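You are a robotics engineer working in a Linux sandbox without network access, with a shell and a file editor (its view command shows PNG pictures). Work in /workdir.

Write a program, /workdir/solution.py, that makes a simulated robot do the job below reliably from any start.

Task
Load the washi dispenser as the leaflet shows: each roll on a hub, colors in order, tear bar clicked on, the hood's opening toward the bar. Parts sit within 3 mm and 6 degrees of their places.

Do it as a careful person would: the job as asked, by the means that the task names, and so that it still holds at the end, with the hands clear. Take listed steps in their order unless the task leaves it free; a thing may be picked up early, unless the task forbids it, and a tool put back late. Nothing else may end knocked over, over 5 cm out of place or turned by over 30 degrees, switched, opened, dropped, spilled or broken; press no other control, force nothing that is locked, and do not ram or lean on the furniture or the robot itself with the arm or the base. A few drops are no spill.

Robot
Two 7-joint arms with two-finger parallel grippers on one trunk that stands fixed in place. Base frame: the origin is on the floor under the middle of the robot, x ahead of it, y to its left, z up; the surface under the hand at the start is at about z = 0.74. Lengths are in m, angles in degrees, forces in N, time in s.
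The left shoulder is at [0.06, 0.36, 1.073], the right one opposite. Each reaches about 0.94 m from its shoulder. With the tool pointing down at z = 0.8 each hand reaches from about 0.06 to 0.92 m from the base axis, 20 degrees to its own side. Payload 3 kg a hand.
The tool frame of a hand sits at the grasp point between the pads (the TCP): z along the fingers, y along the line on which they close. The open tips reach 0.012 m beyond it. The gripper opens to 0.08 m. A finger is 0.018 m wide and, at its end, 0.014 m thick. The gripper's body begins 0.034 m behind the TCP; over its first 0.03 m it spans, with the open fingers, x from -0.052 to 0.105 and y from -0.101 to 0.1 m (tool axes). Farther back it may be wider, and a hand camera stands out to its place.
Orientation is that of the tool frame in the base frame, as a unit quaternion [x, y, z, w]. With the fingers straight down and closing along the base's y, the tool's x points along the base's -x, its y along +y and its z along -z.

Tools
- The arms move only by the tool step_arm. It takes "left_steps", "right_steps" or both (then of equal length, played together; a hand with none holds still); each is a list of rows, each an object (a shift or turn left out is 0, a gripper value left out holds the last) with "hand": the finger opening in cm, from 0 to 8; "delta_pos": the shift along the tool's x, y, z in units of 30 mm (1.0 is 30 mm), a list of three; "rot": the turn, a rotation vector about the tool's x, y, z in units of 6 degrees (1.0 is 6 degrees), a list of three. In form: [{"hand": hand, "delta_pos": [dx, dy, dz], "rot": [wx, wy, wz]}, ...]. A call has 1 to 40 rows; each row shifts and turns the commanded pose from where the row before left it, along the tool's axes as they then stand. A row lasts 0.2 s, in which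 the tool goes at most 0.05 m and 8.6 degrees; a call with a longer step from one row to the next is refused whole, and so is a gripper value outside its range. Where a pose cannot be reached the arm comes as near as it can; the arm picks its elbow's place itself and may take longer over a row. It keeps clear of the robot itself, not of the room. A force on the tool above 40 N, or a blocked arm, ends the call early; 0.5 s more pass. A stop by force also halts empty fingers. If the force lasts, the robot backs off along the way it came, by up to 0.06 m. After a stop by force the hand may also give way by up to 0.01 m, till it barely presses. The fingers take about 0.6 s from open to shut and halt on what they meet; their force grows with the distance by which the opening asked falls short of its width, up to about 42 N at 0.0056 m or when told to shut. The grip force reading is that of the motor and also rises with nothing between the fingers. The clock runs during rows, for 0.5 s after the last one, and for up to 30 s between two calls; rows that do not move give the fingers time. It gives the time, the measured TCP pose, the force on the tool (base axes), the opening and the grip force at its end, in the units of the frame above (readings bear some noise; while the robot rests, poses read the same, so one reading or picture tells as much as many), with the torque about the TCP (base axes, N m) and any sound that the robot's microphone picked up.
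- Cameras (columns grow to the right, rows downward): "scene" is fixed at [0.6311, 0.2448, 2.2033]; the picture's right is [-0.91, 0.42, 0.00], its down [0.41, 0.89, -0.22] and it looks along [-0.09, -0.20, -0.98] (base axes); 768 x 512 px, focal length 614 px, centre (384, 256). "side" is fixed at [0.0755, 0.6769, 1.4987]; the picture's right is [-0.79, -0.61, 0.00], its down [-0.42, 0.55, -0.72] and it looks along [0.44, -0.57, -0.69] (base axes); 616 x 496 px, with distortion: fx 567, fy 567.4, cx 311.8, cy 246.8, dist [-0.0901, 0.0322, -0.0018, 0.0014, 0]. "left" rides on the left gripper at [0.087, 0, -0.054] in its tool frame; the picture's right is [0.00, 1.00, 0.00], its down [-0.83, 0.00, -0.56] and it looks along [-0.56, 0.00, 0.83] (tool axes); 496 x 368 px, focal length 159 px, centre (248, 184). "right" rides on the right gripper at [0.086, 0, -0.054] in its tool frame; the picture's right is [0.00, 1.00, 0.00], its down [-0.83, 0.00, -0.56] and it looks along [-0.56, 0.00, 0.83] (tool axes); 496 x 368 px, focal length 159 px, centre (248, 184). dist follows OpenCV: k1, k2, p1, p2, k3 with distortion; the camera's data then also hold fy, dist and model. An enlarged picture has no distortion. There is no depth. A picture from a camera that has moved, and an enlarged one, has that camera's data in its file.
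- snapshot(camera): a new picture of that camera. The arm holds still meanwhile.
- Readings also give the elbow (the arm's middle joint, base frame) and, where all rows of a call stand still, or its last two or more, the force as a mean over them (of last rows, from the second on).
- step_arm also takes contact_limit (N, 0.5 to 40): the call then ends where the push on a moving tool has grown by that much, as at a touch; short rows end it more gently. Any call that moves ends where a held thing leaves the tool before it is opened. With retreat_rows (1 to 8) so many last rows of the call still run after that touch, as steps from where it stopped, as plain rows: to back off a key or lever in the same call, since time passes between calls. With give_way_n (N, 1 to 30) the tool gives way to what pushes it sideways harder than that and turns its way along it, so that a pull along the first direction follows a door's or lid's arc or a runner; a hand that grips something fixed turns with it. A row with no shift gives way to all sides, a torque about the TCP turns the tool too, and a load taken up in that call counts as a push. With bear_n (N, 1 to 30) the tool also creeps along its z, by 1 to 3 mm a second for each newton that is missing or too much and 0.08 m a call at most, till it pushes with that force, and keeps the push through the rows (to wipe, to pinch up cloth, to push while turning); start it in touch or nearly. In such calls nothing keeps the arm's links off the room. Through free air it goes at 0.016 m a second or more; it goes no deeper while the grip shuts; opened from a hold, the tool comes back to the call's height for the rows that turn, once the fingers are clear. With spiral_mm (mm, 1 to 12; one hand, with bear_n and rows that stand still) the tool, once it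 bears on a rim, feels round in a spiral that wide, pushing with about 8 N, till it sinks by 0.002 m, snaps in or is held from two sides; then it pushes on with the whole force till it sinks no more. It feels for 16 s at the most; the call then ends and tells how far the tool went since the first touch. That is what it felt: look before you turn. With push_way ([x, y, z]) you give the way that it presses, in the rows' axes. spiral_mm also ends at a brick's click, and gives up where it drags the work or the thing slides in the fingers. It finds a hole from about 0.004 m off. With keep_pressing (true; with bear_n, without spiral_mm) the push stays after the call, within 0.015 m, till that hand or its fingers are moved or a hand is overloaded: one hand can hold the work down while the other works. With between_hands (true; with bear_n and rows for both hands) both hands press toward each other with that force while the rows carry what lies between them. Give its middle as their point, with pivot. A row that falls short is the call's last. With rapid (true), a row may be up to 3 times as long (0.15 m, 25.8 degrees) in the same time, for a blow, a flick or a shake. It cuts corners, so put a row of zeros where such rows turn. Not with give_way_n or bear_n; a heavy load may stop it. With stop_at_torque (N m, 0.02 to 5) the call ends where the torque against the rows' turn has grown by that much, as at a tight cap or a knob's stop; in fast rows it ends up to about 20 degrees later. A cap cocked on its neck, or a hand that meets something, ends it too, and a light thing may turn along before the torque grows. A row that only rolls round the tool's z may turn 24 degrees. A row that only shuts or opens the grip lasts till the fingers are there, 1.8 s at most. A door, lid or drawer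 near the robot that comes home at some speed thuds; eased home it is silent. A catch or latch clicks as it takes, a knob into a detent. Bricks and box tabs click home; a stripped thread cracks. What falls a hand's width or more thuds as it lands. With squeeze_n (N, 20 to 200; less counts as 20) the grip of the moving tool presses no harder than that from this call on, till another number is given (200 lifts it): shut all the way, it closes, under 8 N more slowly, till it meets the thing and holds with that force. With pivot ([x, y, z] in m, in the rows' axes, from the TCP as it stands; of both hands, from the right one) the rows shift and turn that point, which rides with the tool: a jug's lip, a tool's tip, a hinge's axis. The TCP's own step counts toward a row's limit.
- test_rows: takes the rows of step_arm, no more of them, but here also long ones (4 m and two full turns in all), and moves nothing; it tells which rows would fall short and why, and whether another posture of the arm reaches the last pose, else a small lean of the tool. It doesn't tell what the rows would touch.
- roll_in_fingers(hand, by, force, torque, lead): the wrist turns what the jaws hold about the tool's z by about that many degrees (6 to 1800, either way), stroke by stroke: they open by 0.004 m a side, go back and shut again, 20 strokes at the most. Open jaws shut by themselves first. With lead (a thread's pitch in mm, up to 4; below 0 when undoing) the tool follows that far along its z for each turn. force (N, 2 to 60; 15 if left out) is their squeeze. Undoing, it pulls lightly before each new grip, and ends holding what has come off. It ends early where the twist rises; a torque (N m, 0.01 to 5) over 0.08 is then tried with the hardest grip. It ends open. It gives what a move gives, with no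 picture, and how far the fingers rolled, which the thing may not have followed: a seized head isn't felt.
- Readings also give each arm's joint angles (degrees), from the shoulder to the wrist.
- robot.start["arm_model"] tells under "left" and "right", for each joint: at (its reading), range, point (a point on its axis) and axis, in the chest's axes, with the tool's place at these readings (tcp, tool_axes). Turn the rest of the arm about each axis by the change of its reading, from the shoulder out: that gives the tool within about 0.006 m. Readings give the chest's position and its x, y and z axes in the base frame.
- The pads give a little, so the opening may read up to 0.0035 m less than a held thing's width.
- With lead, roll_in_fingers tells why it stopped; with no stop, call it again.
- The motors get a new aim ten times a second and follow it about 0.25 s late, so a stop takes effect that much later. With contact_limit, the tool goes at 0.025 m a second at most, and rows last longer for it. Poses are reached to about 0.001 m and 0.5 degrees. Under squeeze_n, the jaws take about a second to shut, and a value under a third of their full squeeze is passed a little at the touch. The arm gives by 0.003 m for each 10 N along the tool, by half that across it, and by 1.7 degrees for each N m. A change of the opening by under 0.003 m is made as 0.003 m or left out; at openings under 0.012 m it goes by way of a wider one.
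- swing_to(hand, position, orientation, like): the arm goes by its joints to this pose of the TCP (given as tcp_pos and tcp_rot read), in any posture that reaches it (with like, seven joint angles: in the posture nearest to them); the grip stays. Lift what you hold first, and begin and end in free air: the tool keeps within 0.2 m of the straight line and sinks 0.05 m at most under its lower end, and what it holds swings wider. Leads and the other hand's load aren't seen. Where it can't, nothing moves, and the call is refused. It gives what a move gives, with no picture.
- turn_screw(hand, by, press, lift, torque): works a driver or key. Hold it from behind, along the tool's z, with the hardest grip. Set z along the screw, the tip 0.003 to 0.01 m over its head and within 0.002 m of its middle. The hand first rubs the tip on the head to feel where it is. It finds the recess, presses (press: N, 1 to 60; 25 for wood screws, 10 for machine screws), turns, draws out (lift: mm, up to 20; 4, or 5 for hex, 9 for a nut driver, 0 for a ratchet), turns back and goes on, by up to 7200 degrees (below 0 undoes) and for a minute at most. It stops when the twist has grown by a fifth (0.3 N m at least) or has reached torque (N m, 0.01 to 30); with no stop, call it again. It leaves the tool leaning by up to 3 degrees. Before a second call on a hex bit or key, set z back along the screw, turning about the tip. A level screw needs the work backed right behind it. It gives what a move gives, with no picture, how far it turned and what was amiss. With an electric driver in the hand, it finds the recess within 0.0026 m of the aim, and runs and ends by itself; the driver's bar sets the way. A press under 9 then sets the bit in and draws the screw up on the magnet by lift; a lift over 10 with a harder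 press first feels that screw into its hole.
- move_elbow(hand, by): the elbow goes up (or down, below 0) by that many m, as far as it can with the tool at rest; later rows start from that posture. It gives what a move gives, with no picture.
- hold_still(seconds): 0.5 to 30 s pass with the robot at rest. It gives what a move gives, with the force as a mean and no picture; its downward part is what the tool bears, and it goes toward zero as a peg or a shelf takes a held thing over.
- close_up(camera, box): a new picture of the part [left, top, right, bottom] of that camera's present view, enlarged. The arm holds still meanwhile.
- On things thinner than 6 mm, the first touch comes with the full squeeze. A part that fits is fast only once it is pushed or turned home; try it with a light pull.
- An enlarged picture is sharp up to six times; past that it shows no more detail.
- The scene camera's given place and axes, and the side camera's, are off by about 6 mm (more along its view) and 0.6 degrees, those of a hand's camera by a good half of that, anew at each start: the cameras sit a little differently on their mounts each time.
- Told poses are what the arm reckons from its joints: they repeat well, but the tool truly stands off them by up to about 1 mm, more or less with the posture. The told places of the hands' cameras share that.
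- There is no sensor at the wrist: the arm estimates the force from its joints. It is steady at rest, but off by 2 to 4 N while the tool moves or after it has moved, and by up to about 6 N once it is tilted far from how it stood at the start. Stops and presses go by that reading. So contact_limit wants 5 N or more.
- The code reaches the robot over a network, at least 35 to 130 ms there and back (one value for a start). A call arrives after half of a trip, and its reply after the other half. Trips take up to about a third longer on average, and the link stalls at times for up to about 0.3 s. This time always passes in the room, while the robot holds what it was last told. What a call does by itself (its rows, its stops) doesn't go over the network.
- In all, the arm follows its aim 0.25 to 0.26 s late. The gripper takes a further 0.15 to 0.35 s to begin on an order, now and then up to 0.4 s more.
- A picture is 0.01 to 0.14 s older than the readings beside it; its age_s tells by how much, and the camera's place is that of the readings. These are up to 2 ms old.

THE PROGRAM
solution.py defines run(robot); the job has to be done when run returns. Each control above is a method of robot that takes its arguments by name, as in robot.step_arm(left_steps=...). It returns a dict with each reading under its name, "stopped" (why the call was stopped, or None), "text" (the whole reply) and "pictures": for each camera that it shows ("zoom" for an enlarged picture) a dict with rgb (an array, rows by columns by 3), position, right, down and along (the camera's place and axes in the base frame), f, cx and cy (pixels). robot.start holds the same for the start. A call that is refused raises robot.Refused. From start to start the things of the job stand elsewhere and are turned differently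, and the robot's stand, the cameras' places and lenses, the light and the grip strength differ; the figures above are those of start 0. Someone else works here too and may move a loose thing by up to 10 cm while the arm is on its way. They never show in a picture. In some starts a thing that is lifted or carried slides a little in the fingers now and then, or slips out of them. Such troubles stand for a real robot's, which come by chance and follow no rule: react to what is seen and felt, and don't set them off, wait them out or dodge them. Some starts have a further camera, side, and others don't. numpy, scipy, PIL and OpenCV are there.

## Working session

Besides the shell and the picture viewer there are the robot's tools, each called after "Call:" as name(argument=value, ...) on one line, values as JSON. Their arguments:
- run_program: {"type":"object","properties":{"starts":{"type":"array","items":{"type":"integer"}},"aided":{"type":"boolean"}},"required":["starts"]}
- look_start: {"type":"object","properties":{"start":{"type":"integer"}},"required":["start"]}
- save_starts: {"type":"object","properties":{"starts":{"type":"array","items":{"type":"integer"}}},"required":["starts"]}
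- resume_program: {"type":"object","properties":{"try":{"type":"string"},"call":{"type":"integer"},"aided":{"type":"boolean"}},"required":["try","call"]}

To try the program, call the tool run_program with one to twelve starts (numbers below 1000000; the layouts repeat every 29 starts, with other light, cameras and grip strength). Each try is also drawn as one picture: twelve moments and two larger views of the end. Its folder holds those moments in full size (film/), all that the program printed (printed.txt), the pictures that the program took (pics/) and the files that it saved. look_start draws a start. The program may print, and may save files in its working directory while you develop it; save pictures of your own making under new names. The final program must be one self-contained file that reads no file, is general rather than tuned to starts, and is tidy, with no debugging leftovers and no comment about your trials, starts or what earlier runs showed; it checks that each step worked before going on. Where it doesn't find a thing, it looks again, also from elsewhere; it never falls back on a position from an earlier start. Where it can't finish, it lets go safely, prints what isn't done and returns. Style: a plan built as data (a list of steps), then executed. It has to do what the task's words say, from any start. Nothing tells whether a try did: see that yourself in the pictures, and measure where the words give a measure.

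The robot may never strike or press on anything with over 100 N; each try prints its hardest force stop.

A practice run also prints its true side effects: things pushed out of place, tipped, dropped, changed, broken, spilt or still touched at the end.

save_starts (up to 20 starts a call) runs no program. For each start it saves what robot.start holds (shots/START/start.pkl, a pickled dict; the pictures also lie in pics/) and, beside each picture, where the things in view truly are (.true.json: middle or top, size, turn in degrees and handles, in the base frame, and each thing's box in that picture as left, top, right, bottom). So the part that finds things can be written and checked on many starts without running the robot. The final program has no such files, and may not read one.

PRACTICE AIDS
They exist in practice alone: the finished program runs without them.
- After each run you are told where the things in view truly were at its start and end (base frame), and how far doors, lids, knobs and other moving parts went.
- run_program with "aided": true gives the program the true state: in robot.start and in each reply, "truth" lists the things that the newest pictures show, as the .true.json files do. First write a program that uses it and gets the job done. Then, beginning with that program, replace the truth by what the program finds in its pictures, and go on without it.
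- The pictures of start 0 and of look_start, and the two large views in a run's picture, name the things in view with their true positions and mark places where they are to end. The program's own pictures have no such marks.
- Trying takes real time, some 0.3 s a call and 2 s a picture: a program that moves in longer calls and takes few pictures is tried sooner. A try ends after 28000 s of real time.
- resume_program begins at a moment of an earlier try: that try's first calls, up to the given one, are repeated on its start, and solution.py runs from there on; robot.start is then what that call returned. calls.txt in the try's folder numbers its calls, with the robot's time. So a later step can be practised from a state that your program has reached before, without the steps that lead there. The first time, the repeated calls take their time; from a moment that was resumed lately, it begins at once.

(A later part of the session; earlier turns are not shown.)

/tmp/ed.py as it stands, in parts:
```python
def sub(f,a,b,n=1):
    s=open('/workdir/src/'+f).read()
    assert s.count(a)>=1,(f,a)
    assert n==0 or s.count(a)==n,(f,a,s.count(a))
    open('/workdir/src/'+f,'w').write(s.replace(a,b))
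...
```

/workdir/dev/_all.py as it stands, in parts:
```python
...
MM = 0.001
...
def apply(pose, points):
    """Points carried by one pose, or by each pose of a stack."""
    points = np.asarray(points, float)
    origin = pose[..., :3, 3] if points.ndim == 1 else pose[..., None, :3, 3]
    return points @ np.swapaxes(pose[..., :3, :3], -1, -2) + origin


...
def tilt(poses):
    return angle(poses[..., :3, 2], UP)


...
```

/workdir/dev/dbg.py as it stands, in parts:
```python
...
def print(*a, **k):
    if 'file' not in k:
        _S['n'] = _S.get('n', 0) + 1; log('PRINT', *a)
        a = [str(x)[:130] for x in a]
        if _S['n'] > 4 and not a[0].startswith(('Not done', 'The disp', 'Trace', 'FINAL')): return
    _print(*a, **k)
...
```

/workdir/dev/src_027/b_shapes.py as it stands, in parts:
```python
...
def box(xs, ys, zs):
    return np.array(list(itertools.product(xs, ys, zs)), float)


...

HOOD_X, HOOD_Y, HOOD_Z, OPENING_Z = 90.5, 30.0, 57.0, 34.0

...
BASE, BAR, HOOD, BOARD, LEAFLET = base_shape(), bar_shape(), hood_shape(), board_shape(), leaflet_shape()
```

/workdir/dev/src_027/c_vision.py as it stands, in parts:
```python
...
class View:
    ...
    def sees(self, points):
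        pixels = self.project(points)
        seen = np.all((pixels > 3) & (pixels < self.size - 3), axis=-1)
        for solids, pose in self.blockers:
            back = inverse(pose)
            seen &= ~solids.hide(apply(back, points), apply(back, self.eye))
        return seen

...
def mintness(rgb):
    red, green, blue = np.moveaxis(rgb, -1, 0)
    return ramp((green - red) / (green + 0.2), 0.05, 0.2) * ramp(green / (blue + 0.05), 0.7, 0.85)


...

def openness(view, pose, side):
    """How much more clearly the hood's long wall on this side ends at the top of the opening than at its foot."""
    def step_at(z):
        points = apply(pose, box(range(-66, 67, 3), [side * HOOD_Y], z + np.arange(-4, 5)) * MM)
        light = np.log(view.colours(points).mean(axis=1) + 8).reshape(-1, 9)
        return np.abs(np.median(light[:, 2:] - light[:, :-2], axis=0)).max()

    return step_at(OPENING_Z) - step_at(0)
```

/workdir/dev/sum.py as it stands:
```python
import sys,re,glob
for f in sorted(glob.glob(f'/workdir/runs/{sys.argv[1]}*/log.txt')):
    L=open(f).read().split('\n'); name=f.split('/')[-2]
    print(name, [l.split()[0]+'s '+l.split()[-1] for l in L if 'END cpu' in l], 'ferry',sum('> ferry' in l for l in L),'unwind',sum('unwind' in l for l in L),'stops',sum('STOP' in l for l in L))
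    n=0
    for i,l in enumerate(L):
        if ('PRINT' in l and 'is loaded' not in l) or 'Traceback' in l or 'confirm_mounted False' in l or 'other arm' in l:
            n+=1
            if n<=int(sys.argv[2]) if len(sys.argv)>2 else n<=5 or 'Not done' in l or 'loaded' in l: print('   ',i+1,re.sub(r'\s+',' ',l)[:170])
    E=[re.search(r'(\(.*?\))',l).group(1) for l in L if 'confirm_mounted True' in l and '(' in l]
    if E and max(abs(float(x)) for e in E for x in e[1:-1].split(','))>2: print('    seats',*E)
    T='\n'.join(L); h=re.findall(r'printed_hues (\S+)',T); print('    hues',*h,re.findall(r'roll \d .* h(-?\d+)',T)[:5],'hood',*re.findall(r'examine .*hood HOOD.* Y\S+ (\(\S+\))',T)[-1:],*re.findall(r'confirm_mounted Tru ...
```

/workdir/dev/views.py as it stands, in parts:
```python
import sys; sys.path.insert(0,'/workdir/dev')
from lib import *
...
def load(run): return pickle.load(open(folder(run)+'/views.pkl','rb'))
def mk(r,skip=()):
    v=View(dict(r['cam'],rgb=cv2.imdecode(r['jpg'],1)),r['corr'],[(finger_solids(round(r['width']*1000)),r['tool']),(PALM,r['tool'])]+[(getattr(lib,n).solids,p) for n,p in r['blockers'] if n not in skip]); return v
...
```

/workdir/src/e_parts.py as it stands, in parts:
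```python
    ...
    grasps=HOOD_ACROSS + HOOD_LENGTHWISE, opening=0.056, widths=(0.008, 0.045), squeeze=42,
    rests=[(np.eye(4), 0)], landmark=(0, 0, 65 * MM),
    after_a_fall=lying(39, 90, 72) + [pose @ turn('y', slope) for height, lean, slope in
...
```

Call:
run_program(starts=[100,101,102,103,104,105,106,107,108,109,110,111], aided=true)

```text
start 100: the program ran to its end; ended at 884 s after 675 calls; force stops 0; side effects: none; picture: runs/030_start100/film.png
truly, at the start (base frame, m): dispenser base middle [0.56, 0.038, 0.773], turned -76.0 degrees; tape hub middle [0.765, -0.208, 0.754], turned 14.0 degrees; wide washi roll middle [0.442, 0.208, 0.755], turned 57.0 degrees; tape hub middle [0.457, -0.301, 0.763], turned 26.0 degrees; wide washi roll middle [0.742, 0.161, 0.757], turned -92.0 degrees; tape hub middle [0.633, -0.208, 0.763], turned 49.0 degrees; wide washi roll middle [0.607, 0.263, 0.757], turned 114.0 degrees; tape hub middle [0.728, -0.029, 0.763], turned -120.0 degrees; wide washi roll middle [0.442, 0.339, 0.755], turned 112.0 degrees; tape hub middle [0.513, -0.222, 0.763], turned -117.0 degrees; wide washi roll middle [0.588, 0.426, 0.757], turned -167.0 degrees; dispenser hood middle [0.708, 0.323, 0.785], turned -77.0 degrees; tear bar middle [0.636, -0.281, 0.755], turned -170.0 degrees; dispenser board middle [0.6, 0.05, 0.749], turned -90.0 degrees; dispenser leaflet middle [0.907, 0.115, 0.873], turned -97.0 degrees
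truly, at the end (base frame, m): dispenser base middle [0.561, 0.038, 0.773], turned -76.0 degrees; tape hub middle [0.585, -0.023, 0.789], turned 14.0 degrees; wide washi roll middle [0.553, 0.103, 0.788], turned -165.0 degrees; tape hub middle [0.577, 0.009, 0.789], turned -166.0 degrees; wide washi roll middle [0.561, 0.071, 0.788], turned -166.0 degrees; tape hub middle [0.569, 0.04, 0.789], turned 14.0 degrees; wide washi roll middle [0.569, 0.04, 0.788], turned -166.0 degrees; tape hub middle [0.561, 0.071, 0.789], turned -166.0 degrees; wide washi roll middle [0.578, 0.009, 0.788], turned 14.0 degrees; tape hub middle [0.553, 0.103, 0.789], turned 15.0 degrees; wide washi roll middle [0.585, -0.024, 0.788], turned 14.0 degrees; dispenser hood middle [0.569, 0.041, 0.797], turned -76.0 degrees; tear bar middle [0.525, 0.029, 0.781], turned -76.0 degrees; burnisher middle [0.485, -0.64, 0.752], turned -86.0 degrees; caddy middle [0.635, -0.68, 0.757], turned -90.0 degrees
The dispenser is loaded.

start 101: the program ran to its end; ended at 955 s after 690 calls; force stops 0; side effects: none; picture: runs/030_start101/film.png
truly, at the start (base frame, m): dispenser base middle [0.512, 0.05, 0.773], turned -90.0 degrees; tape hub middle [0.393, 0.056, 0.763], turned -28.0 degrees; wide washi roll middle [0.367, 0.438, 0.755], turned -105.0 degrees; tape hub middle [0.529, -0.266, 0.763], turned 63.0 degrees; wide washi roll middle [0.37, 0.21, 0.757], turned 57.0 degrees; tape hub middle [0.358, -0.271, 0.763], turned -124.0 degrees; wide washi roll middle [0.506, 0.315, 0.757], turned -69.0 degrees; tape hub middle [0.626, -0.045, 0.763], turned 31.0 degrees; wide washi roll middle [0.666, 0.348, 0.753], turned 118.0 degrees; tape hub middle [0.373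, -0.365, 0.755], turned -51.0 degrees; wide washi roll middle [0.492, 0.407, 0.757], turned -160.0 degrees; dispenser hood middle [0.561, 0.221, 0.785], turned 171.0 degrees; tear bar middle [0.595, -0.179, 0.763], turned -99.0 degrees; dispenser board middle [0.5, 0.05, 0.749], turned -90.0 degrees; dispenser leaflet middle [0.793, -0.007, 0.873], turned -87.0 degrees
truly, at the end (base frame, m): dispenser base middle [0.512, 0.05, 0.773], turned -90.0 degrees; tape hub middle [0.52, 0.083, 0.789], turned 0.0 degrees; wide washi roll middle [0.52, 0.114, 0.788], turned 0.0 degrees; tape hub middle [0.52, 0.05, 0.789], turned -180.0 degrees; wide washi roll middle [0.52, 0.082, 0.788], turned -180.0 degrees; tape hub middle [0.52, 0.017, 0.789], turned -180.0 degrees; wide washi roll middle [0.52, 0.05, 0.788], turned -180.0 degrees; tape hub middle [0.52, 0.114, 0.789], turned -180.0 degrees; wide washi roll middle [0.52, 0.017, 0.788], turned 180.0 degrees; tape hub middle [0.52, -0.015, 0.789], turned 0.0 degrees; wide washi roll middle [0.52, -0.015, 0.788], turned 180.0 degrees; dispenser hood middle [0.52, 0.05, 0.797], turned -90.0 degrees; tear bar middle [0.475, 0.05, 0.781], turned -90.0 degrees; caddy middle [0.535, -0.68, 0.757], turned -90.0 degrees; burnisher middle [0.385, -0.64, 0.752], turned -86.0 degrees
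The dispenser is loaded.

start 102: the program ran to its end; ended at 826 s after 612 calls; force stops 0; side effects: none; picture: runs/030_start102/film.png
truly, at the start (base frame, m): dispenser base middle [0.536, 0.165, 0.773], turned 165.0 degrees; tape hub middle [0.619, -0.01, 0.763], turned -10.0 degrees; wide washi roll middle [0.382, 0.094, 0.757], turned -88.0 degrees; tape hub middle [0.376, -0.138, 0.763], turned -55.0 degrees; wide washi roll middle [0.343, 0.023, 0.755], turned 130.0 degrees; tape hub middle [0.362, -0.311, 0.755], turned -19.0 degrees; wide washi roll middle [0.338, 0.388, 0.754], turned 10.0 degrees; tape hub middle [0.518, -0.009, 0.763], turned 3.0 degrees; wide washi roll middle [0.339, 0.235, 0.754], turned 76.0 degrees; tape hub middle [0.566, -0.163, 0.763], turned 112.0 degrees; wide washi roll middle [0.434, 0.487, 0.755], turned -136.0 degrees; dispenser hood middle [0.592, 0.413, 0.785], turned -130.0 degrees; tear bar middle [0.5, -0.267, 0.755], turned -8.0 degrees; dispenser board middle [0.5, 0.1, 0.749], turned -90.0 degrees; dispenser leaflet middle [0.812, 0.015, 0.873], turned -102.0 degrees
truly, at the end (base frame, m): dispenser base middle [0.535, 0.162, 0.773], turned 166.0 degrees; tape hub middle [0.595, 0.14, 0.789], turned 76.0 degrees; wide washi roll middle [0.595, 0.14, 0.788], turned -104.0 degrees; tape hub middle [0.532, 0.154, 0.789], turned 76.0 degrees; wide washi roll middle [0.563, 0.147, 0.788], turned 76.0 degrees; tape hub middle [0.47, 0.17, 0.789], turned -104.0 degrees; wide washi roll middle [0.531, 0.154, 0.788], turned 76.0 degrees; tape hub middle [0.564, 0.146, 0.789], turned 76.0 degrees; wide washi roll middle [0.5, 0.163, 0.788], turned 76.0 degrees; tape hub middle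 [0.501, 0.163, 0.789], turned 76.0 degrees; wide washi roll middle [0.47, 0.17, 0.788], turned 76.0 degrees; dispenser hood middle [0.532, 0.155, 0.797], turned 166.0 degrees; tear bar middle [0.543, 0.198, 0.781], turned 166.0 degrees; caddy middle [0.535, -0.63, 0.757], turned -90.0 degrees; burnisher middle [0.385, -0.59, 0.752], turned -86.0 degrees
The dispenser is loaded.

start 103: the program ran to its end; ended at 838 s after 657 calls; force stops 0; side effects: none; picture: runs/030_start103/film.png
truly, at the start (base frame, m): dispenser base middle [0.617, 0.037, 0.773], turned 9.0 degrees; tape hub middle [0.697, -0.067, 0.763], turned 148.0 degrees; wide washi roll middle [0.488, 0.412, 0.753], turned -146.0 degrees; tape hub middle [0.662, -0.262, 0.763], turned -139.0 degrees; wide washi roll middle [0.617, 0.406, 0.757], turned -128.0 degrees; tape hub middle [0.57, -0.274, 0.763], turned 63.0 degrees; wide washi roll middle [0.659, 0.312, 0.757], turned -146.0 degrees; tape hub middle [0.807, -0.031, 0.763], turned -106.0 degrees; wide washi roll middle [0.543, 0.157, 0.757], turned -52.0 degrees; tape hub middle [0.67, -0.172, 0.763], turned -7.0 degrees; wide washi roll middle [0.49, 0.243, 0.753], turned -150.0 degrees; dispenser hood middle [0.745, 0.336, 0.785], turned -89.0 degrees; tear bar middle [0.76, -0.198, 0.763], turned -126.0 degrees; dispenser board middle [0.658, 0.09, 0.749], turned -89.0 degrees
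truly, at the end (base frame, m): dispenser base middle [0.617, 0.039, 0.773], turned 9.0 degrees; tape hub middle [0.584, 0.041, 0.789], turned -80.0 degrees; wide washi roll middle [0.553, 0.036, 0.788], turned 99.0 degrees; tape hub middle [0.552, 0.036, 0.789], turned 99.0 degrees; wide washi roll middle [0.585, 0.041, 0.788], turned -80.0 degrees; tape hub middle [0.615, 0.046, 0.789], turned -80.0 degrees; wide washi roll middle [0.616, 0.047, 0.788], turned -80.0 degrees; tape hub middle [0.68, 0.057, 0.789], turned -80.0 degrees; wide washi roll middle [0.648, 0.052, 0.788], turned -80.0 degrees; tape hub middle [0.648, 0.052, 0.789], turned -80.0 degrees; wide washi roll middle [0.68, 0.057, 0.788], turned 100.0 degrees; dispenser hood middle [0.615, 0.046, 0.797], turned 10.0 degrees; tear bar middle [0.623, 0.002, 0.781], turned -171.0 degrees; burnisher middle [0.535, -0.59, 0.752], turned -86.0 degrees; caddy middle [0.685, -0.63, 0.757], turned -90.0 degrees
click the tear bar on: the right arm did not get where it was sent (stopped in row 4 (right hand): the held thing left the tool; t
The dispenser is loaded.

start 104: the program ran to its end; ended at 869 s after 653 calls; force stops 0; side effects: none; picture: runs/030_start104/film.png
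truly, at the start (base frame, m): dispenser base middle [0.645, -0.02, 0.773], turned 77.0 degrees; tape hub middle [0.471, -0.141, 0.763], turned 174.0 degrees; wide washi roll middle [0.452, 0.386, 0.754], turned 97.0 degrees; tape hub middle [0.522, -0.27, 0.763], turned 86.0 degrees; wide washi roll middle [0.477, -0.016, 0.757], turned -6.0 degrees; tape hub middle [0.549, -0.365, 0.763], turned -103.0 degrees; wide washi roll middle [0.579, 0.167, 0.757], turned 73.0 degrees; tape hub middle [0.769, -0.17, 0.754], turned 16.0 degrees; wide washi roll middle [0.535, 0.251, 0.757], turned -96.0 degrees; tape hub middle [0.469, -0.335, 0.763], turned -16.0 degrees; wide washi roll middle [0.635, 0.298, 0.757], turned -12.0 degrees; dispenser hood middle [0.742, 0.253, 0.785], turned -80.0 degrees; tear bar middle [0.663, -0.266, 0.755], turned 29.0 degrees; dispenser board middle [0.6, 0.0, 0.749], turned -90.0 degrees
truly, at the end (base frame, m): dispenser base middle [0.645, -0.019, 0.773], turned 77.0 degrees; tape hub middle [0.637, -0.017, 0.789], turned 167.0 degrees; wide washi roll middle [0.623, -0.08, 0.788], turned -13.0 degrees; tape hub middle [0.652, 0.046, 0.789], turned -14.0 degrees; wide washi roll middle [0.63, -0.049, 0.788], turned 167.0 degrees; tape hub middle [0.63, -0.049, 0.789], turned -13.0 degrees; wide washi roll middle [0.637, -0.017, 0.788], turned -13.0 degrees; tape hub middle [0.645, 0.015, 0.789], turned -13.0 degrees; wide washi roll middle [0.645, 0.015, 0.788], turned 167.0 degrees; tape hub middle [0.623, -0.08, 0.789], turned -13.0 degrees; wide washi roll middle [0.652, 0.046, 0.788], turned 166.0 degrees; dispenser hood middle [0.637, -0.017, 0.797], turned 77.0 degrees; tear bar middle [0.681, -0.028, 0.781], turned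 77.0 degrees; burnisher middle [0.485, -0.69, 0.752], turned -86.0 degrees; caddy middle [0.635, -0.73, 0.757], turned -90.0 degrees
The dispenser is loaded.

start 105: the program ran to its end; ended at 822 s after 662 calls; force stops 0; side effects: none; picture: runs/030_start105/film.png
truly, at the start (base frame, m): dispenser base middle [0.628, 0.078, 0.773], turned -47.0 degrees; tape hub middle [0.618, -0.063, 0.763], turned -111.0 degrees; wide washi roll middle [0.815, 0.257, 0.753], turned 172.0 degrees; tape hub middle [0.586, -0.161, 0.763], turned -10.0 degrees; wide washi roll middle [0.615, 0.396, 0.757], turned -92.0 degrees; tape hub middle [0.514, -0.226, 0.763], turned -149.0 degrees; wide washi roll middle [0.701, 0.277, 0.757], turned 80.0 degrees; tape hub middle [0.731, -0.076, 0.763], turned 163.0 degrees; wide washi roll middle [0.563, 0.479, 0.757], turned -10.0 degrees; tape hub middle [0.617, -0.272, 0.763], turned 105.0 degrees; wide washi roll middle [0.485, 0.091, 0.753], turned 97.0 degrees; dispenser hood middle [0.772, 0.422, 0.784], turned 18.0 degrees; tear bar middle [0.786, -0.168, 0.755], turned -3.0 degrees; dispenser board middle [0.65, 0.1, 0.749], turned -90.0 degrees; burnisher middle [0.535, -0.59, 0.752], turned -86.0 degrees; caddy middle [0.685, -0.63, 0.757], turned -90.0 degrees
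truly, at the end (base frame, m): dispenser base middle [0.627, 0.077, 0.773], turned -46.0 degrees; tape hub middle [0.678, 0.036, 0.789], turned -136.0 degrees; wide washi roll middle [0.588, 0.129, 0.788], turned 44.0 degrees; tape hub middle [0.611, 0.105, 0.789], turned -136.0 degrees; wide washi roll middle [0.611, 0.105, 0.788], turned 44.0 degrees; tape hub middle [0.633, 0.082, 0.789], turned 44.0 degrees; wide washi roll middle [0.634, 0.082, 0.788], turned -136.0 degrees; tape hub middle [0.588, 0.129, 0.789], turned -136.0 degrees; wide washi roll middle [0.655, 0.059, 0.788], turned -136.0 degrees; tape hub middle [0.655, 0.059, 0.789], turned 44.0 degrees; wide washi roll middle [0.679, 0.036, 0.788], turned -136.0 degrees; dispenser hood middle [0.632, 0.083, 0.797], turned -46.0 degrees; tear bar middle [0.601, 0.051, 0.781], turned 134.0 degrees; burnisher middle [0.535, -0.59, 0.752], turned -86.0 degrees; caddy middle [0.685, -0.63, 0.757], turned -90.0 degrees
The dispenser is loaded.

start 106: the program ran to its end; ended at 812 s after 635 calls; force stops 0; side effects: none; picture: runs/030_start106/film.png
truly, at the start (base frame, m): dispenser base middle [0.669, -0.159, 0.773], turned 21.0 degrees; tape hub middle [0.83, -0.323, 0.763], turned -178.0 degrees; wide washi roll middle [0.859, 0.031, 0.754], turned 126.0 degrees; tape hub middle [0.704, -0.404, 0.763], turned -28.0 degrees; wide washi roll middle [0.642, 0.128, 0.757], turned -50.0 degrees; tape hub middle [0.66, -0.462, 0.763], turned -163.0 degrees; wide washi roll middle [0.534, 0.182, 0.753], turned 36.0 degrees; tape hub middle [0.56, -0.015, 0.763], turned 173.0 degrees; wide washi roll middle [0.597, 0.269, 0.757], turned 141.0 degrees; tape hub middle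 [0.573, -0.438, 0.763], turned -137.0 degrees; wide washi roll middle [0.758, 0.044, 0.757], turned -42.0 degrees; dispenser hood middle [0.845, 0.208, 0.783], turned -21.0 degrees; tear bar middle [0.786, -0.445, 0.758], turned -58.0 degrees; dispenser board middle [0.7, -0.1, 0.749], turned -90.0 degrees
truly, at the end (base frame, m): dispenser base middle [0.669, -0.159, 0.773], turned 21.0 degrees; tape hub middle [0.666, -0.152, 0.789], turned -69.0 degrees; wide washi roll middle [0.606, -0.175, 0.788], turned -69.0 degrees; tape hub middle [0.727, -0.128, 0.789], turned -69.0 degrees; wide washi roll middle [0.636, -0.164, 0.788], turned 111.0 degrees; tape hub middle [0.636, -0.164, 0.789], turned 111.0 degrees; wide washi roll middle [0.666, -0.152, 0.788], turned 111.0 degrees; tape hub middle [0.606, -0.176, 0.789], turned 111.0 degrees; wide washi roll middle [0.697, -0.141, 0.788], turned -69.0 degrees; tape hub middle [0.697, -0.141, 0.789], turned -69.0 degrees; wide washi roll middle [0.727, -0.128, 0.788], turned 111.0 degrees; dispenser hood middle [0.667, -0.151, 0.797], turned 21.0 degrees; tear bar middle [0.682, -0.194, 0.781], turned 21.0 degrees; burnisher middle [0.585, -0.79, 0.752], turned -86.0 degrees; caddy middle [0.735, -0.83, 0.757], turned -90.0 degrees
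The dispenser is loaded.

start 107: the program ran to its end; ended at 921 s after 692 calls; force stops 0; side effects: none; picture: runs/030_start107/film.png
truly, at the start (base frame, m): dispenser base middle [0.662, -0.05, 0.773], turned -90.0 degrees; tape hub middle [0.539, -0.011, 0.763], turned -134.0 degrees; wide washi roll middle [0.628, 0.286, 0.757], turned 79.0 degrees; tape hub middle [0.664, -0.403, 0.763], turned -120.0 degrees; wide washi roll middle [0.564, 0.176, 0.757], turned 91.0 degrees; tape hub middle [0.587, -0.344, 0.763], turned -178.0 degrees; wide washi roll middle [0.767, -0.019, 0.757], turned 112.0 degrees; tape hub middle [0.548, -0.092, 0.763], turned 173.0 degrees; wide washi roll middle [0.489, 0.323, 0.754], turned -101.0 degrees; tape hub middle [0.75, -0.311, 0.763], turned 164.0 degrees; wide washi roll middle [0.489, 0.091, 0.754], turned 3.0 degrees; dispenser hood middle [0.723, 0.206, 0.785], turned 102.0 degrees; tear bar middle [0.506, -0.29, 0.755], turned 89.0 degrees; dispenser board middle [0.65, -0.05, 0.749], turned -90.0 degrees
truly, at the end (base frame, m): dispenser base middle [0.663, -0.05, 0.773], turned -90.0 degrees; tape hub middle [0.671, 0.015, 0.789], turned -180.0 degrees; wide washi roll middle [0.671, 0.014, 0.788], turned -180.0 degrees; tape hub middle [0.67, -0.017, 0.789], turned 0.0 degrees; wide washi roll middle [0.671, -0.017, 0.788], turned 0.0 degrees; tape hub middle [0.671, -0.082, 0.789], turned -180.0 degrees; wide washi roll middle [0.671, -0.049, 0.788], turned 180.0 degrees; tape hub middle [0.671, -0.115, 0.789], turned -180.0 degrees; wide washi roll middle [0.671, -0.082, 0.788], turned -180.0 degrees; tape hub middle [0.671, -0.049, 0.789], turned 180.0 degrees;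 wide washi roll middle [0.671, -0.115, 0.788], turned -178.0 degrees; dispenser hood middle [0.671, -0.049, 0.797], turned -90.0 degrees; tear bar middle [0.626, -0.05, 0.781], turned 90.0 degrees; burnisher middle [0.535, -0.74, 0.752], turned -86.0 degrees; caddy middle [0.685, -0.78, 0.757], turned -90.0 degrees
put a hub into roll 1: the hub is not where it was
The dispenser is loaded.

start 108: the program ran to its end; ended at 1352 s after 1032 calls; force stops 0; side effects: none; picture: runs/030_start108/film.png
truly, at the start (base frame, m): dispenser base middle [0.414, 0.053, 0.773], turned 170.0 degrees; tape hub middle [0.405, -0.043, 0.763], turned -76.0 degrees; wide washi roll middle [0.619, 0.049, 0.757], turned -148.0 degrees; tape hub middle [0.531, -0.216, 0.763], turned -46.0 degrees; wide washi roll middle [0.343, 0.367, 0.755], turned 103.0 degrees; tape hub middle [0.417, -0.36, 0.754], turned 72.0 degrees; wide washi roll middle [0.414, 0.316, 0.757], turned 79.0 degrees; tape hub middle [0.624, -0.12, 0.763], turned -91.0 degrees; wide washi roll middle [0.472, 0.401, 0.757], turned 28.0 degrees; tape hub middle [0.481, -0.287, 0.763], turned -106.0 degrees; wide washi roll middle [0.407, 0.239, 0.757], turned -143.0 degrees; dispenser hood middle [0.661, 0.312, 0.784], turned -87.0 degrees; tear bar middle [0.635, -0.249, 0.755], turned 64.0 degrees; dispenser board middle [0.5, 0.05, 0.749], turned -90.0 degrees; dispenser leaflet middle [0.8, 0.05, 0.873], turned -90.0 degrees
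truly, at the end (base frame, m): dispenser base middle [0.415, 0.054, 0.773], turned 169.0 degrees; tape hub middle [0.444, 0.041, 0.789], turned 79.0 degrees; wide washi roll middle [0.476, 0.035, 0.788], turned -101.0 degrees; tape hub middle [0.348, 0.058, 0.789], turned 79.0 degrees; wide washi roll middle [0.444, 0.041, 0.788], turned 79.0 degrees; tape hub middle [0.412, 0.046, 0.789], turned -101.0 degrees; wide washi roll middle [0.412, 0.046, 0.788], turned -101.0 degrees; tape hub middle [0.476, 0.035, 0.789], turned -101.0 degrees; wide washi roll middle [0.38, 0.053, 0.788], turned 79.0 degrees; tape hub middle [0.381, 0.053, 0.789], turned 79.0 degrees; wide washi roll middle [0.348, 0.058, 0.788], turned 79.0 degrees; dispenser hood middle [0.661, 0.312, 0.784], turned -87.0 degrees; tear bar middle [0.422, 0.09, 0.781], turned -11.0 degrees; caddy middle [0.535, -0.68, 0.757], turned -90.0 degrees; burnisher middle [0.385, -0.64, 0.752], turned -86.0 degrees
put a hub into roll 2: the left arm has no way to its goal
put a hub into roll 3: the hub is not where it was
put a hub into roll 5: the hub is not in sight
put the hood on: the hood is not where it was
Not done: put the hood on

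start 109: the program ran to its end; ended at 852 s after 674 calls; force stops 0; side effects: none; picture: runs/030_start109/film.png
truly, at the start (base frame, m): dispenser base middle [0.709, 0.01, 0.773], turned 27.0 degrees; tape hub middle [0.568, -0.017, 0.763], turned -10.0 degrees; wide washi roll middle [0.657, 0.327, 0.757], turned 94.0 degrees; tape hub middle [0.639, -0.363, 0.755], turned 177.0 degrees; wide washi roll middle [0.604, 0.179, 0.757], turned -134.0 degrees; tape hub middle [0.581, -0.316, 0.763], turned 162.0 degrees; wide washi roll middle [0.562, 0.085, 0.757], turned 178.0 degrees; tape hub middle [0.524, -0.222, 0.755], turned -73.0 degrees; wide washi roll middle [0.762, 0.212, 0.757], turned 110.0 degrees; tape hub middle [0.699, -0.324, 0.763], turned -135.0 degrees; wide washi roll middle [0.543, 0.418, 0.755], turned 71.0 degrees; dispenser hood middle [0.794, 0.37, 0.785], turned -47.0 degrees; tear bar middle [0.724, -0.233, 0.762], turned 15.0 degrees; dispenser board middle [0.7, 0.05, 0.749], turned -90.0 degrees
truly, at the end (base frame, m): dispenser base middle [0.707, 0.012, 0.773], turned 26.0 degrees; tape hub middle [0.703, 0.019, 0.789], turned 116.0 degrees; wide washi roll middle [0.646, -0.008, 0.788], turned -64.0 degrees; tape hub middle [0.733, 0.034, 0.789], turned 116.0 degrees; wide washi roll middle [0.675, 0.005, 0.788], turned 116.0 degrees; tape hub middle [0.674, 0.005, 0.789], turned 116.0 degrees; wide washi roll middle [0.703, 0.019, 0.788], turned -64.0 degrees; tape hub middle [0.762, 0.048, 0.789], turned -64.0 degrees; wide washi roll middle [0.734, 0.034, 0.788], turned -64.0 degrees; tape hub middle [0.646, -0.009, 0.789], turned 116.0 degrees; wide washi roll middle [0.763, 0.048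, 0.788], turned 116.0 degrees; dispenser hood middle [0.705, 0.019, 0.797], turned 26.0 degrees; tear bar middle [0.724, -0.021, 0.781], turned 26.0 degrees; burnisher middle [0.585, -0.64, 0.752], turned -86.0 degrees; caddy middle [0.735, -0.68, 0.757], turned -90.0 degrees
The dispenser is loaded.

start 110: the program ran to its end; ended at 861 s after 674 calls; force stops 0; side effects: none; picture: runs/030_start110/film.png
truly, at the start (base frame, m): dispenser base middle [0.675, -0.08, 0.773], turned -103.0 degrees; tape hub middle [0.556, -0.169, 0.764], turned 45.0 degrees; wide washi roll middle [0.651, 0.229, 0.757], turned -18.0 degrees; tape hub middle [0.701, -0.394, 0.763], turned 90.0 degrees; wide washi roll middle [0.494, -0.117, 0.754], turned -37.0 degrees; tape hub middle [0.512, -0.348, 0.763], turned 109.0 degrees; wide washi roll middle [0.624, 0.344, 0.755], turned -135.0 degrees; tape hub middle [0.774, -0.238, 0.763], turned -20.0 degrees; wide washi roll middle [0.515, 0.126, 0.757], turned 140.0 degrees; tape hub middle [0.591, -0.276, 0.763], turned 146.0 degrees; wide washi roll middle [0.5, 0.317, 0.754], turned 153.0 degrees; dispenser hood middle [0.801, 0.262, 0.783], turned -152.0 degrees; tear bar middle [0.795, -0.364, 0.755], turned -49.0 degrees; dispenser board middle [0.657, -0.044, 0.749], turned -91.0 degrees; dispenser leaflet middle [0.968, -0.055, 0.873], turned -87.0 degrees
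truly, at the end (base frame, m): dispenser base middle [0.675, -0.08, 0.773], turned -102.0 degrees; tape hub middle [0.669, -0.145, 0.789], turned -12.0 degrees; wide washi roll middle [0.695, -0.018, 0.788], turned -12.0 degrees; tape hub middle [0.675, -0.114, 0.789], turned -12.0 degrees; wide washi roll middle [0.689, -0.051, 0.788], turned 168.0 degrees; tape hub middle [0.683, -0.082, 0.789], turned 168.0 degrees; wide washi roll middle [0.683, -0.082, 0.788], turned 168.0 degrees; tape hub middle [0.696, -0.018, 0.789], turned 168.0 degrees; wide washi roll middle [0.675, -0.114, 0.788], turned 168.0 degrees; tape hub middle [0.689, -0.05, 0.789], turned 168.0 degrees; wide washi roll middle [0.669, -0.145, 0.788], turned -11.0 degrees; dispenser hood middle [0.682, -0.081, 0.797], turned -102.0 degrees; tear bar middle [0.638, -0.072, 0.781], turned -102.0 degrees; burnisher middle [0.535, -0.74, 0.752], turned -86.0 degrees; caddy middle [0.685, -0.78, 0.757], turned -90.0 degrees
put a hub into roll 1: the hub is not where it was
The dispenser is loaded.

start 111: the program ran to its end; ended at 890 s after 657 calls; force stops 0; side effects: none; picture: runs/030_start111/film.png
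truly, at the start (base frame, m): dispenser base middle [0.595, 0.036, 0.773], turned 173.0 degrees; tape hub middle [0.827, -0.1, 0.755], turned 85.0 degrees; wide washi roll middle [0.781, 0.054, 0.757], turned 138.0 degrees; tape hub middle [0.713, -0.14, 0.763], turned -44.0 degrees; wide washi roll middle [0.511, 0.229, 0.757], turned -127.0 degrees; tape hub middle [0.558, -0.182, 0.763], turned -93.0 degrees; wide washi roll middle [0.548, 0.47, 0.757], turned -121.0 degrees; tape hub middle [0.832, -0.011, 0.755], turned 50.0 degrees; wide washi roll middle [0.487, 0.392, 0.754], turned -68.0 degrees; tape hub middle [0.611, -0.273, 0.763], turned -27.0 degrees; wide washi roll middle [0.71, 0.147, 0.757], turned 151.0 degrees; dispenser hood middle [0.728, 0.37, 0.785], turned -72.0 degrees; tear bar middle [0.748, -0.241, 0.755], turned 44.0 degrees; dispenser board middle [0.65, 0.1, 0.749], turned -90.0 degrees; burnisher middle [0.535, -0.59, 0.752], turned -86.0 degrees
truly, at the end (base frame, m): dispenser base middle [0.596, 0.036, 0.773], turned 173.0 degrees; tape hub middle [0.562, 0.032, 0.789], turned -97.0 degrees; wide washi roll middle [0.658, 0.02, 0.788], turned -97.0 degrees; tape hub middle [0.659, 0.02, 0.789], turned -97.0 degrees; wide washi roll middle [0.626, 0.024, 0.788], turned 83.0 degrees; tape hub middle [0.594, 0.027, 0.789], turned 83.0 degrees; wide washi roll middle [0.593, 0.027, 0.788], turned -97.0 degrees; tape hub middle [0.529, 0.036, 0.789], turned 83.0 degrees; wide washi roll middle [0.561, 0.033, 0.788], turned 83.0 degrees; tape hub middle [0.626, 0.024, 0.789], turned -97.0 degrees; wide washi roll middle [0.529, 0.035, 0.788], turned -97.0 degrees; dispenser hood middle [0.594, 0.029, 0.797], turned 173.0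 degrees; tear bar middle [0.6, 0.072, 0.781], turned 173.0 degrees; burnisher middle [0.535, -0.59, 0.752], turned -86.0 degrees; caddy middle [0.685, -0.63, 0.757], turned -90.0 degrees
The dispenser is loaded.
```

```bash
cd /workdir; python dev/sum.py 030 4 | cut -c1-170;  grep -v -E "unwind|test_rows|^        [a-gi-z]|  ! |withdraw|STOP" runs/030_start108/log.txt | sed -n '/> put_hood/,$p' | head -40 | cut -c1-170; grep "hood HOOD" runs/030_start108/log.txt | head -5
```

```text
030_start100 ['884s 131'] ferry 5 unwind 6 stops 2
    hues (6,29,53,111,-78) (6,29,54,114,-87) ['4', '26', '46', '117', '-70'] hood (0.75,0.16,-0.07,-0.27) dY0
030_start101 ['955s 146'] ferry 5 unwind 38 stops 3
    hues (6,30,56,117,-90) (5,28,56,119,-94) ['3', '23', '46', '116', '-80'] hood (0.05,1.03,-0.04,-0.03) dY0
030_start102 ['826s 97'] ferry 4 unwind 18 stops 3
    hues (8,30,54,110,-102) (8,29,54,114,-98) ['3', '24', '47', '116', '-76'] hood (0.85,0.03,-0.06,0.00) dY0
030_start103 ['838s 109'] ferry 4 unwind 11 stops 7
    316  718 c569 v111 PRINT click the tear bar on: the right arm did not get where it was sent (stopped in row 4 (right hand): the held thing left the tool; the commande
    hues (7,30,54,115,-74) (6,30,54,117,-80) ['3', '28', '50', '119', '-88'] hood (0.94,0.06,-0.08,-0.39) dY1
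030_start104 ['869s 129'] ferry 2 unwind 21 stops 3
    hues (5,28,56,120,-94) (5,29,56,119,-94) ['2', '26', '50', '121', '-86'] hood (0.70,0.04,-0.01,-0.08) dY0
030_start105 ['822s 115'] ferry 5 unwind 11 stops 3
    hues (7,29,54,111,-73) (7,29,54,111,-67) ['3', '21', '45', '116', '-65'] hood (0.02,-0.02,-0.82,0.00) dY0
030_start106 ['812s 94'] ferry 4 unwind 10 stops 4
    hues (8,32,55,114,-85) (7,32,56,116,-89) ['5', '26', '47', '114', '-63'] hood (0.08,0.05,-0.04,-0.02) dY0
030_start107 ['921s 115'] ferry 4 unwind 37 stops 2
    61  138 c101 v40 PRINT put a hub into roll 1: the hub is not where it was
    hues (7,30,55,115,-84) (7,30,56,116,-88) ['3', '25', '47', '119', '-74'] hood (0.09,0.86,-0.36,-0.04) dY0
030_start108 ['1352s 360'] ferry 9 unwind 10 stops 2
    99  228 c188 v78 PRINT put a hub into roll 2: the left arm has no way to its goal
    189  473 c379 v161 PRINT put a hub into roll 3: the hub is not where it was
    318  806 c646 v250 PRINT put a hub into roll 5: the hub is not in sight
    408  1002 c803 v282 PRINT put the hood on: the hood is not where it was
    hues (6,29,56,120,-97) (6,28,56,119,-98) ['3', '27', '47', '120', '-77'] hood (-1.18,-0.41,-1.12,0.75)
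030_start109 ['852s 132'] ferry 3 unwind 30 stops 2
    hues (6,29,55,117,-86) (7,30,55,117,-84) ['4', '28', '48', '116', '-89'] hood (0.55,0.06,-0.05,-0.21) dY0
030_start110 ['861s 119'] ferry 5 unwind 23 stops 2
    62  138 c103 v40 PRINT put a hub into roll 1: the hub is not where it was
    hues (5,29,56,117,-92) (5,30,55,118,-93) ['3', '27', '50', '119', '-89'] hood (0.45,0.01,-0.01,0.01) dY0
030_start111 ['890s 108'] ferry 6 unwind 5 stops 3
    hues (7,31,54,114,-73) (7,31,52,113,-68) ['4', '29', '50', '120', '-71'] hood (0.60,0.04,-0.09,-0.30) dY0
  993 c797 v280  > put_hood_on hood
  996 c799 v280    travel r (0.460,-0.289,0.900) yaw-90 lean12 J(-3,-6,12,155,26,31,76)
 1002 c802 v281    travel r (0.459,-0.306,0.897) yaw90 lean0 J(3,-5,4,155,1,30,-83)
 1002 c803 v282  PRINT put the hood on: the hood is not where it was
 1008 c807 v282   travel r (0.450,-0.248,1.000) yaw60 lean0 J(1,-20,15,150,7,49,-49)
 1011 c809 v282   travel l (0.449,0.352,0.999) yaw-60 lean0 J(-13,-23,15,153,7,49,-64)
 1011 c814 v287  survey 
        hood HOOD (0.509,-0.302,0.774) t89 y0.0 err(-152.0,-613.6,-10.3) T14 Y-87.0
 1011 c814 v287  > put_hood_on hood
 1019 c816 v287     travel l (0.550,0.601,1.049) yaw0 lean0 J(-31,1,5,121,0,58,-26)
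 1022 c818 v287    travel r (0.526,-0.363,0.866) yaw105 lean24 J(-1,12,-5,136,34,46,-138)
 1028 c821 v288    travel r (0.509,-0.305,0.886) yaw-90 lean12 J(20,4,-14,146,25,32,74)
 1028 c822 v289   examine HOOD:0.25 hood HOOD (0.521,-0.285,0.762) t180 y-0.0 err(-140.5,-597.3,-22.1) T14 Y-87.0 (0.07,0.00,-0.07,0.79)
 1028 c822 v289   choose none
 1028 c822 v289   > ferry
 1028 c822 v289    choose none
 1028 c822 v289    choose none
 1028 c822 v289    > drag_clear hood
 1028 c822 v289     > poise_over hood
 1035 c824 v289      travel r (0.520,-0.285,0.871) yaw0 lean0 J(18,8,-8,144,3,29,7)
 1035 c825 v290      inspect HOOD:0.45 hood HOOD (0.510,-0.290,0.761) t166 y-1.4 err(-150.8,-601.5,-22.6) T14 Y-87.0
 1039 c828 v290     feel short 1.0
 1044 c831 v291  PRINT put the hood on: the hood is not where it was
 1050 c835 v291   travel r (0.451,-0.248,1.001) yaw60 lean0 J(21,-19,-5,150,-2,48,-42)
 1052 c837 v291   travel l (0.450,0.352,1.000) yaw-60 lean0 J(-11,-22,12,153,6,49,-64)
 1052 c842 v296  survey 
        hood HOOD (0.509,-0.286,0.774) t91 y-179.9 err(-152.1,-598.2,-10.5) T14 Y-87.0
 1052 c842 v296  > put_hood_on hood
 1060 c844 v296     travel l (0.549,0.600,1.051) yaw0 lean0 J(-28,1,2,121,-0,58,-26)
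 1062 c846 v296    travel r (0.509,-0.306,0.973) yaw90 lean0 J(22,-8,-15,144,-3,45,-81)
 1068 c849 v297    travel r (0.509,-0.290,0.885) yaw-90 lean12 J(17,4,-9,146,24,31,77)
 1068 c850 v298  PRINT put the hood on: the hood is not where it was
 1077 c854 v298   travel r (0.450,-0.248,1.001) yaw60 lean0 J(32,-20,-16,150,-7,49,-39)
 1080 c856 v298   travel l (0.450,0.352,1.000) yaw-60 lean0 J(-12,-23,13,153,6,49,-64)
 1080 c861 v303  survey 
        hood HOOD (0.509,-0.292,0.783) t2 y0.1 err(-152.4,-604.3,-1.0) T14 Y-87.0
 1080 c861 v303  > put_hood_on hood
 1088 c863 v303     travel l (0.552,0.600,1.049) yaw-0 lean0 J(-29,1,3,120,-0,59,-26)
 1090 c865 v303    travel r (0.509,-0.312,0.983) yaw90 lean0 J(33,-10,-27,144,-7,46,-79)
 1096 c868 v304    travel r (0.508,-0.315,0.983) yaw-90 lean12 J(21,-10,-19,144,12,46,84)
        hood HOOD (0.452,-0.270,0.777) t96 y-0.8 err(-208.6,-582.4,-6.8) T14 Y-87.0
        hood HOOD (0.458,-0.271,0.777) t96 y-0.9 err(-203.4,-582.7,-6.9) T14 Y-87.0
        hood HOOD (0.459,-0.246,0.782) t89 y0.3 err(-201.6,-557.5,-2.2) T14 Y-87.0
        hood HOOD (0.460,-0.286,0.786) t91 y-179.9 err(-201.4,-598.1,2.5) T14 Y-87.0
        hood HOOD (0.509,-0.302,0.774) t89 y0.0 err(-152.0,-613.6,-10.3) T14 Y-87.0
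```

```bash
cd /workdir; cat > /tmp/e.py <<'EOF'
import sys; sys.path.insert(0,'/workdir/dev')
from ed import *
sub('c_vision.py', """def openness(view""", '''def handle_shows(views, pose):
    """Tells whether the mint of the hood's handle shows where this pose has it, in each view that takes it in."""
    points = apply(pose, box(range(-15, 16, 5), [0], [HANDLE_Z]) * MM)
    colours = [np.median(view.colours(points), axis=0) for view in views if view.sees(points).all()]
    return bool(colours) and min(mintness(colour / 200) for colour in colours) > 0.3


def openness(view''')
sub('b_shapes.py', "HOOD_X, HOOD_Y, HOOD_Z, OPENING_Z = 90.5, 30.0, 57.0, 34.0", "HOOD_X, HOOD_Y, HOOD_Z, OPENING_Z, HANDLE_Z = 90.5, 30.0, 57.0, 34.0, 65.0")
sub('e_parts.py', "landmark=(0, 0, 65 * MM)", "landmark=(0, 0, HANDLE_Z * MM)")
EOF
python /tmp/e.py; cat > /tmp/t.py <<'EOF'
import sys; sys.path.insert(0,'/workdir/dev')
from views import *
good,bad=[],[]
for f in sorted(glob.glob('/workdir/runs/02[4689]_start*')+glob.glob('/workdir/runs/030_start*')):
    r=f.split('/')[-1]
    try: V=load(r)
    except Exception: continue
    for i,x in enumerate(V):
        if 'HOOD' in x['fits'] and x['who'][-1] in('sighting_at','look_from_both_sides') and x['fits']['HOOD'][1]>0.17:
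            pose=x['fits']['HOOD'][0]; v=mk(x); pts=apply(pose,box(range(-15,16,5),[0],[HANDLE_Z])*MM)
            if not v.sees(pts).all(): continue
            T=[t for t in x['truth'] if 'hood' in t['name']]
            if not T and not x['truth']: continue
            ok=bool(T) and np.linalg.norm(apply(pose,HOOD.middle)-T[0]['centre'])<0.006 and abs(tilt(pose)-T[0]['tilt'])<10
            c=np.median(v.colours(pts),axis=0)
            (good if ok else bad).append((round(float(mintness(c/200)),2),round(float(x['fits']['HOOD'][1]),2),r[2:],i+1,tuple(int(k) for k in c)))
good.sort(); bad.sort(reverse=True)
print(len(good),*good[:10],sep='\n'); print(len(bad),sum(b[0]>0.3 for b in bad),[b[2] for b in bad if b[0]>0.3][::6]); print(*[b for b in bad if b[0]>0.1 and b[2][0] not in '89'][:10],sep='\n')
EOF
timeout 570 python /tmp/t.py
```

```text
430
(0.76, 0.45, '0_start106', 116, (155, 194, 147))
(0.78, 0.41, '0_start105', 140, (69, 91, 65))
(0.8, 0.43, '6_start96', 23, (136, 172, 134))
(0.81, 0.36, '9_start94', 113, (150, 190, 152))
(0.82, 0.34, '9_start94', 505, (145, 184, 146))
(0.83, 0.36, '9_start94', 23, (148, 188, 147))
(0.83, 0.37, '0_start106', 23, (180, 227, 179))
(0.84, 0.45, '6_start74', 122, (194, 244, 212))
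(0.88, 0.43, '6_start77', 169, (112, 146, 113))
(0.89, 0.33, '0_start107', 44, (167, 214, 179))
744 225 ['9_start90', '8_start88', '8_start88', '8_start88', '8_start88', '9_start87', '8_start88', '8_start88', '9_start88', '9_start87', '8_start88', '8_start88', '8_start86', '9_start87', '9_start87', '9_start87', '8_start88', '8_start88', '8_start87', '8_start86', '9_start87', '9_start87', '9_start87', '8_start88', '8_start87', '8_start86', '8_start86', '8_start87', '8_start86', '8_start86', '8_start86', '9_start93', '9_start93', '8_start86', '8_start86', '8_start86', '8_start86', '8_start86']
(1.0, 0.18, '0_start108', 25, (40, 121, 40))
```

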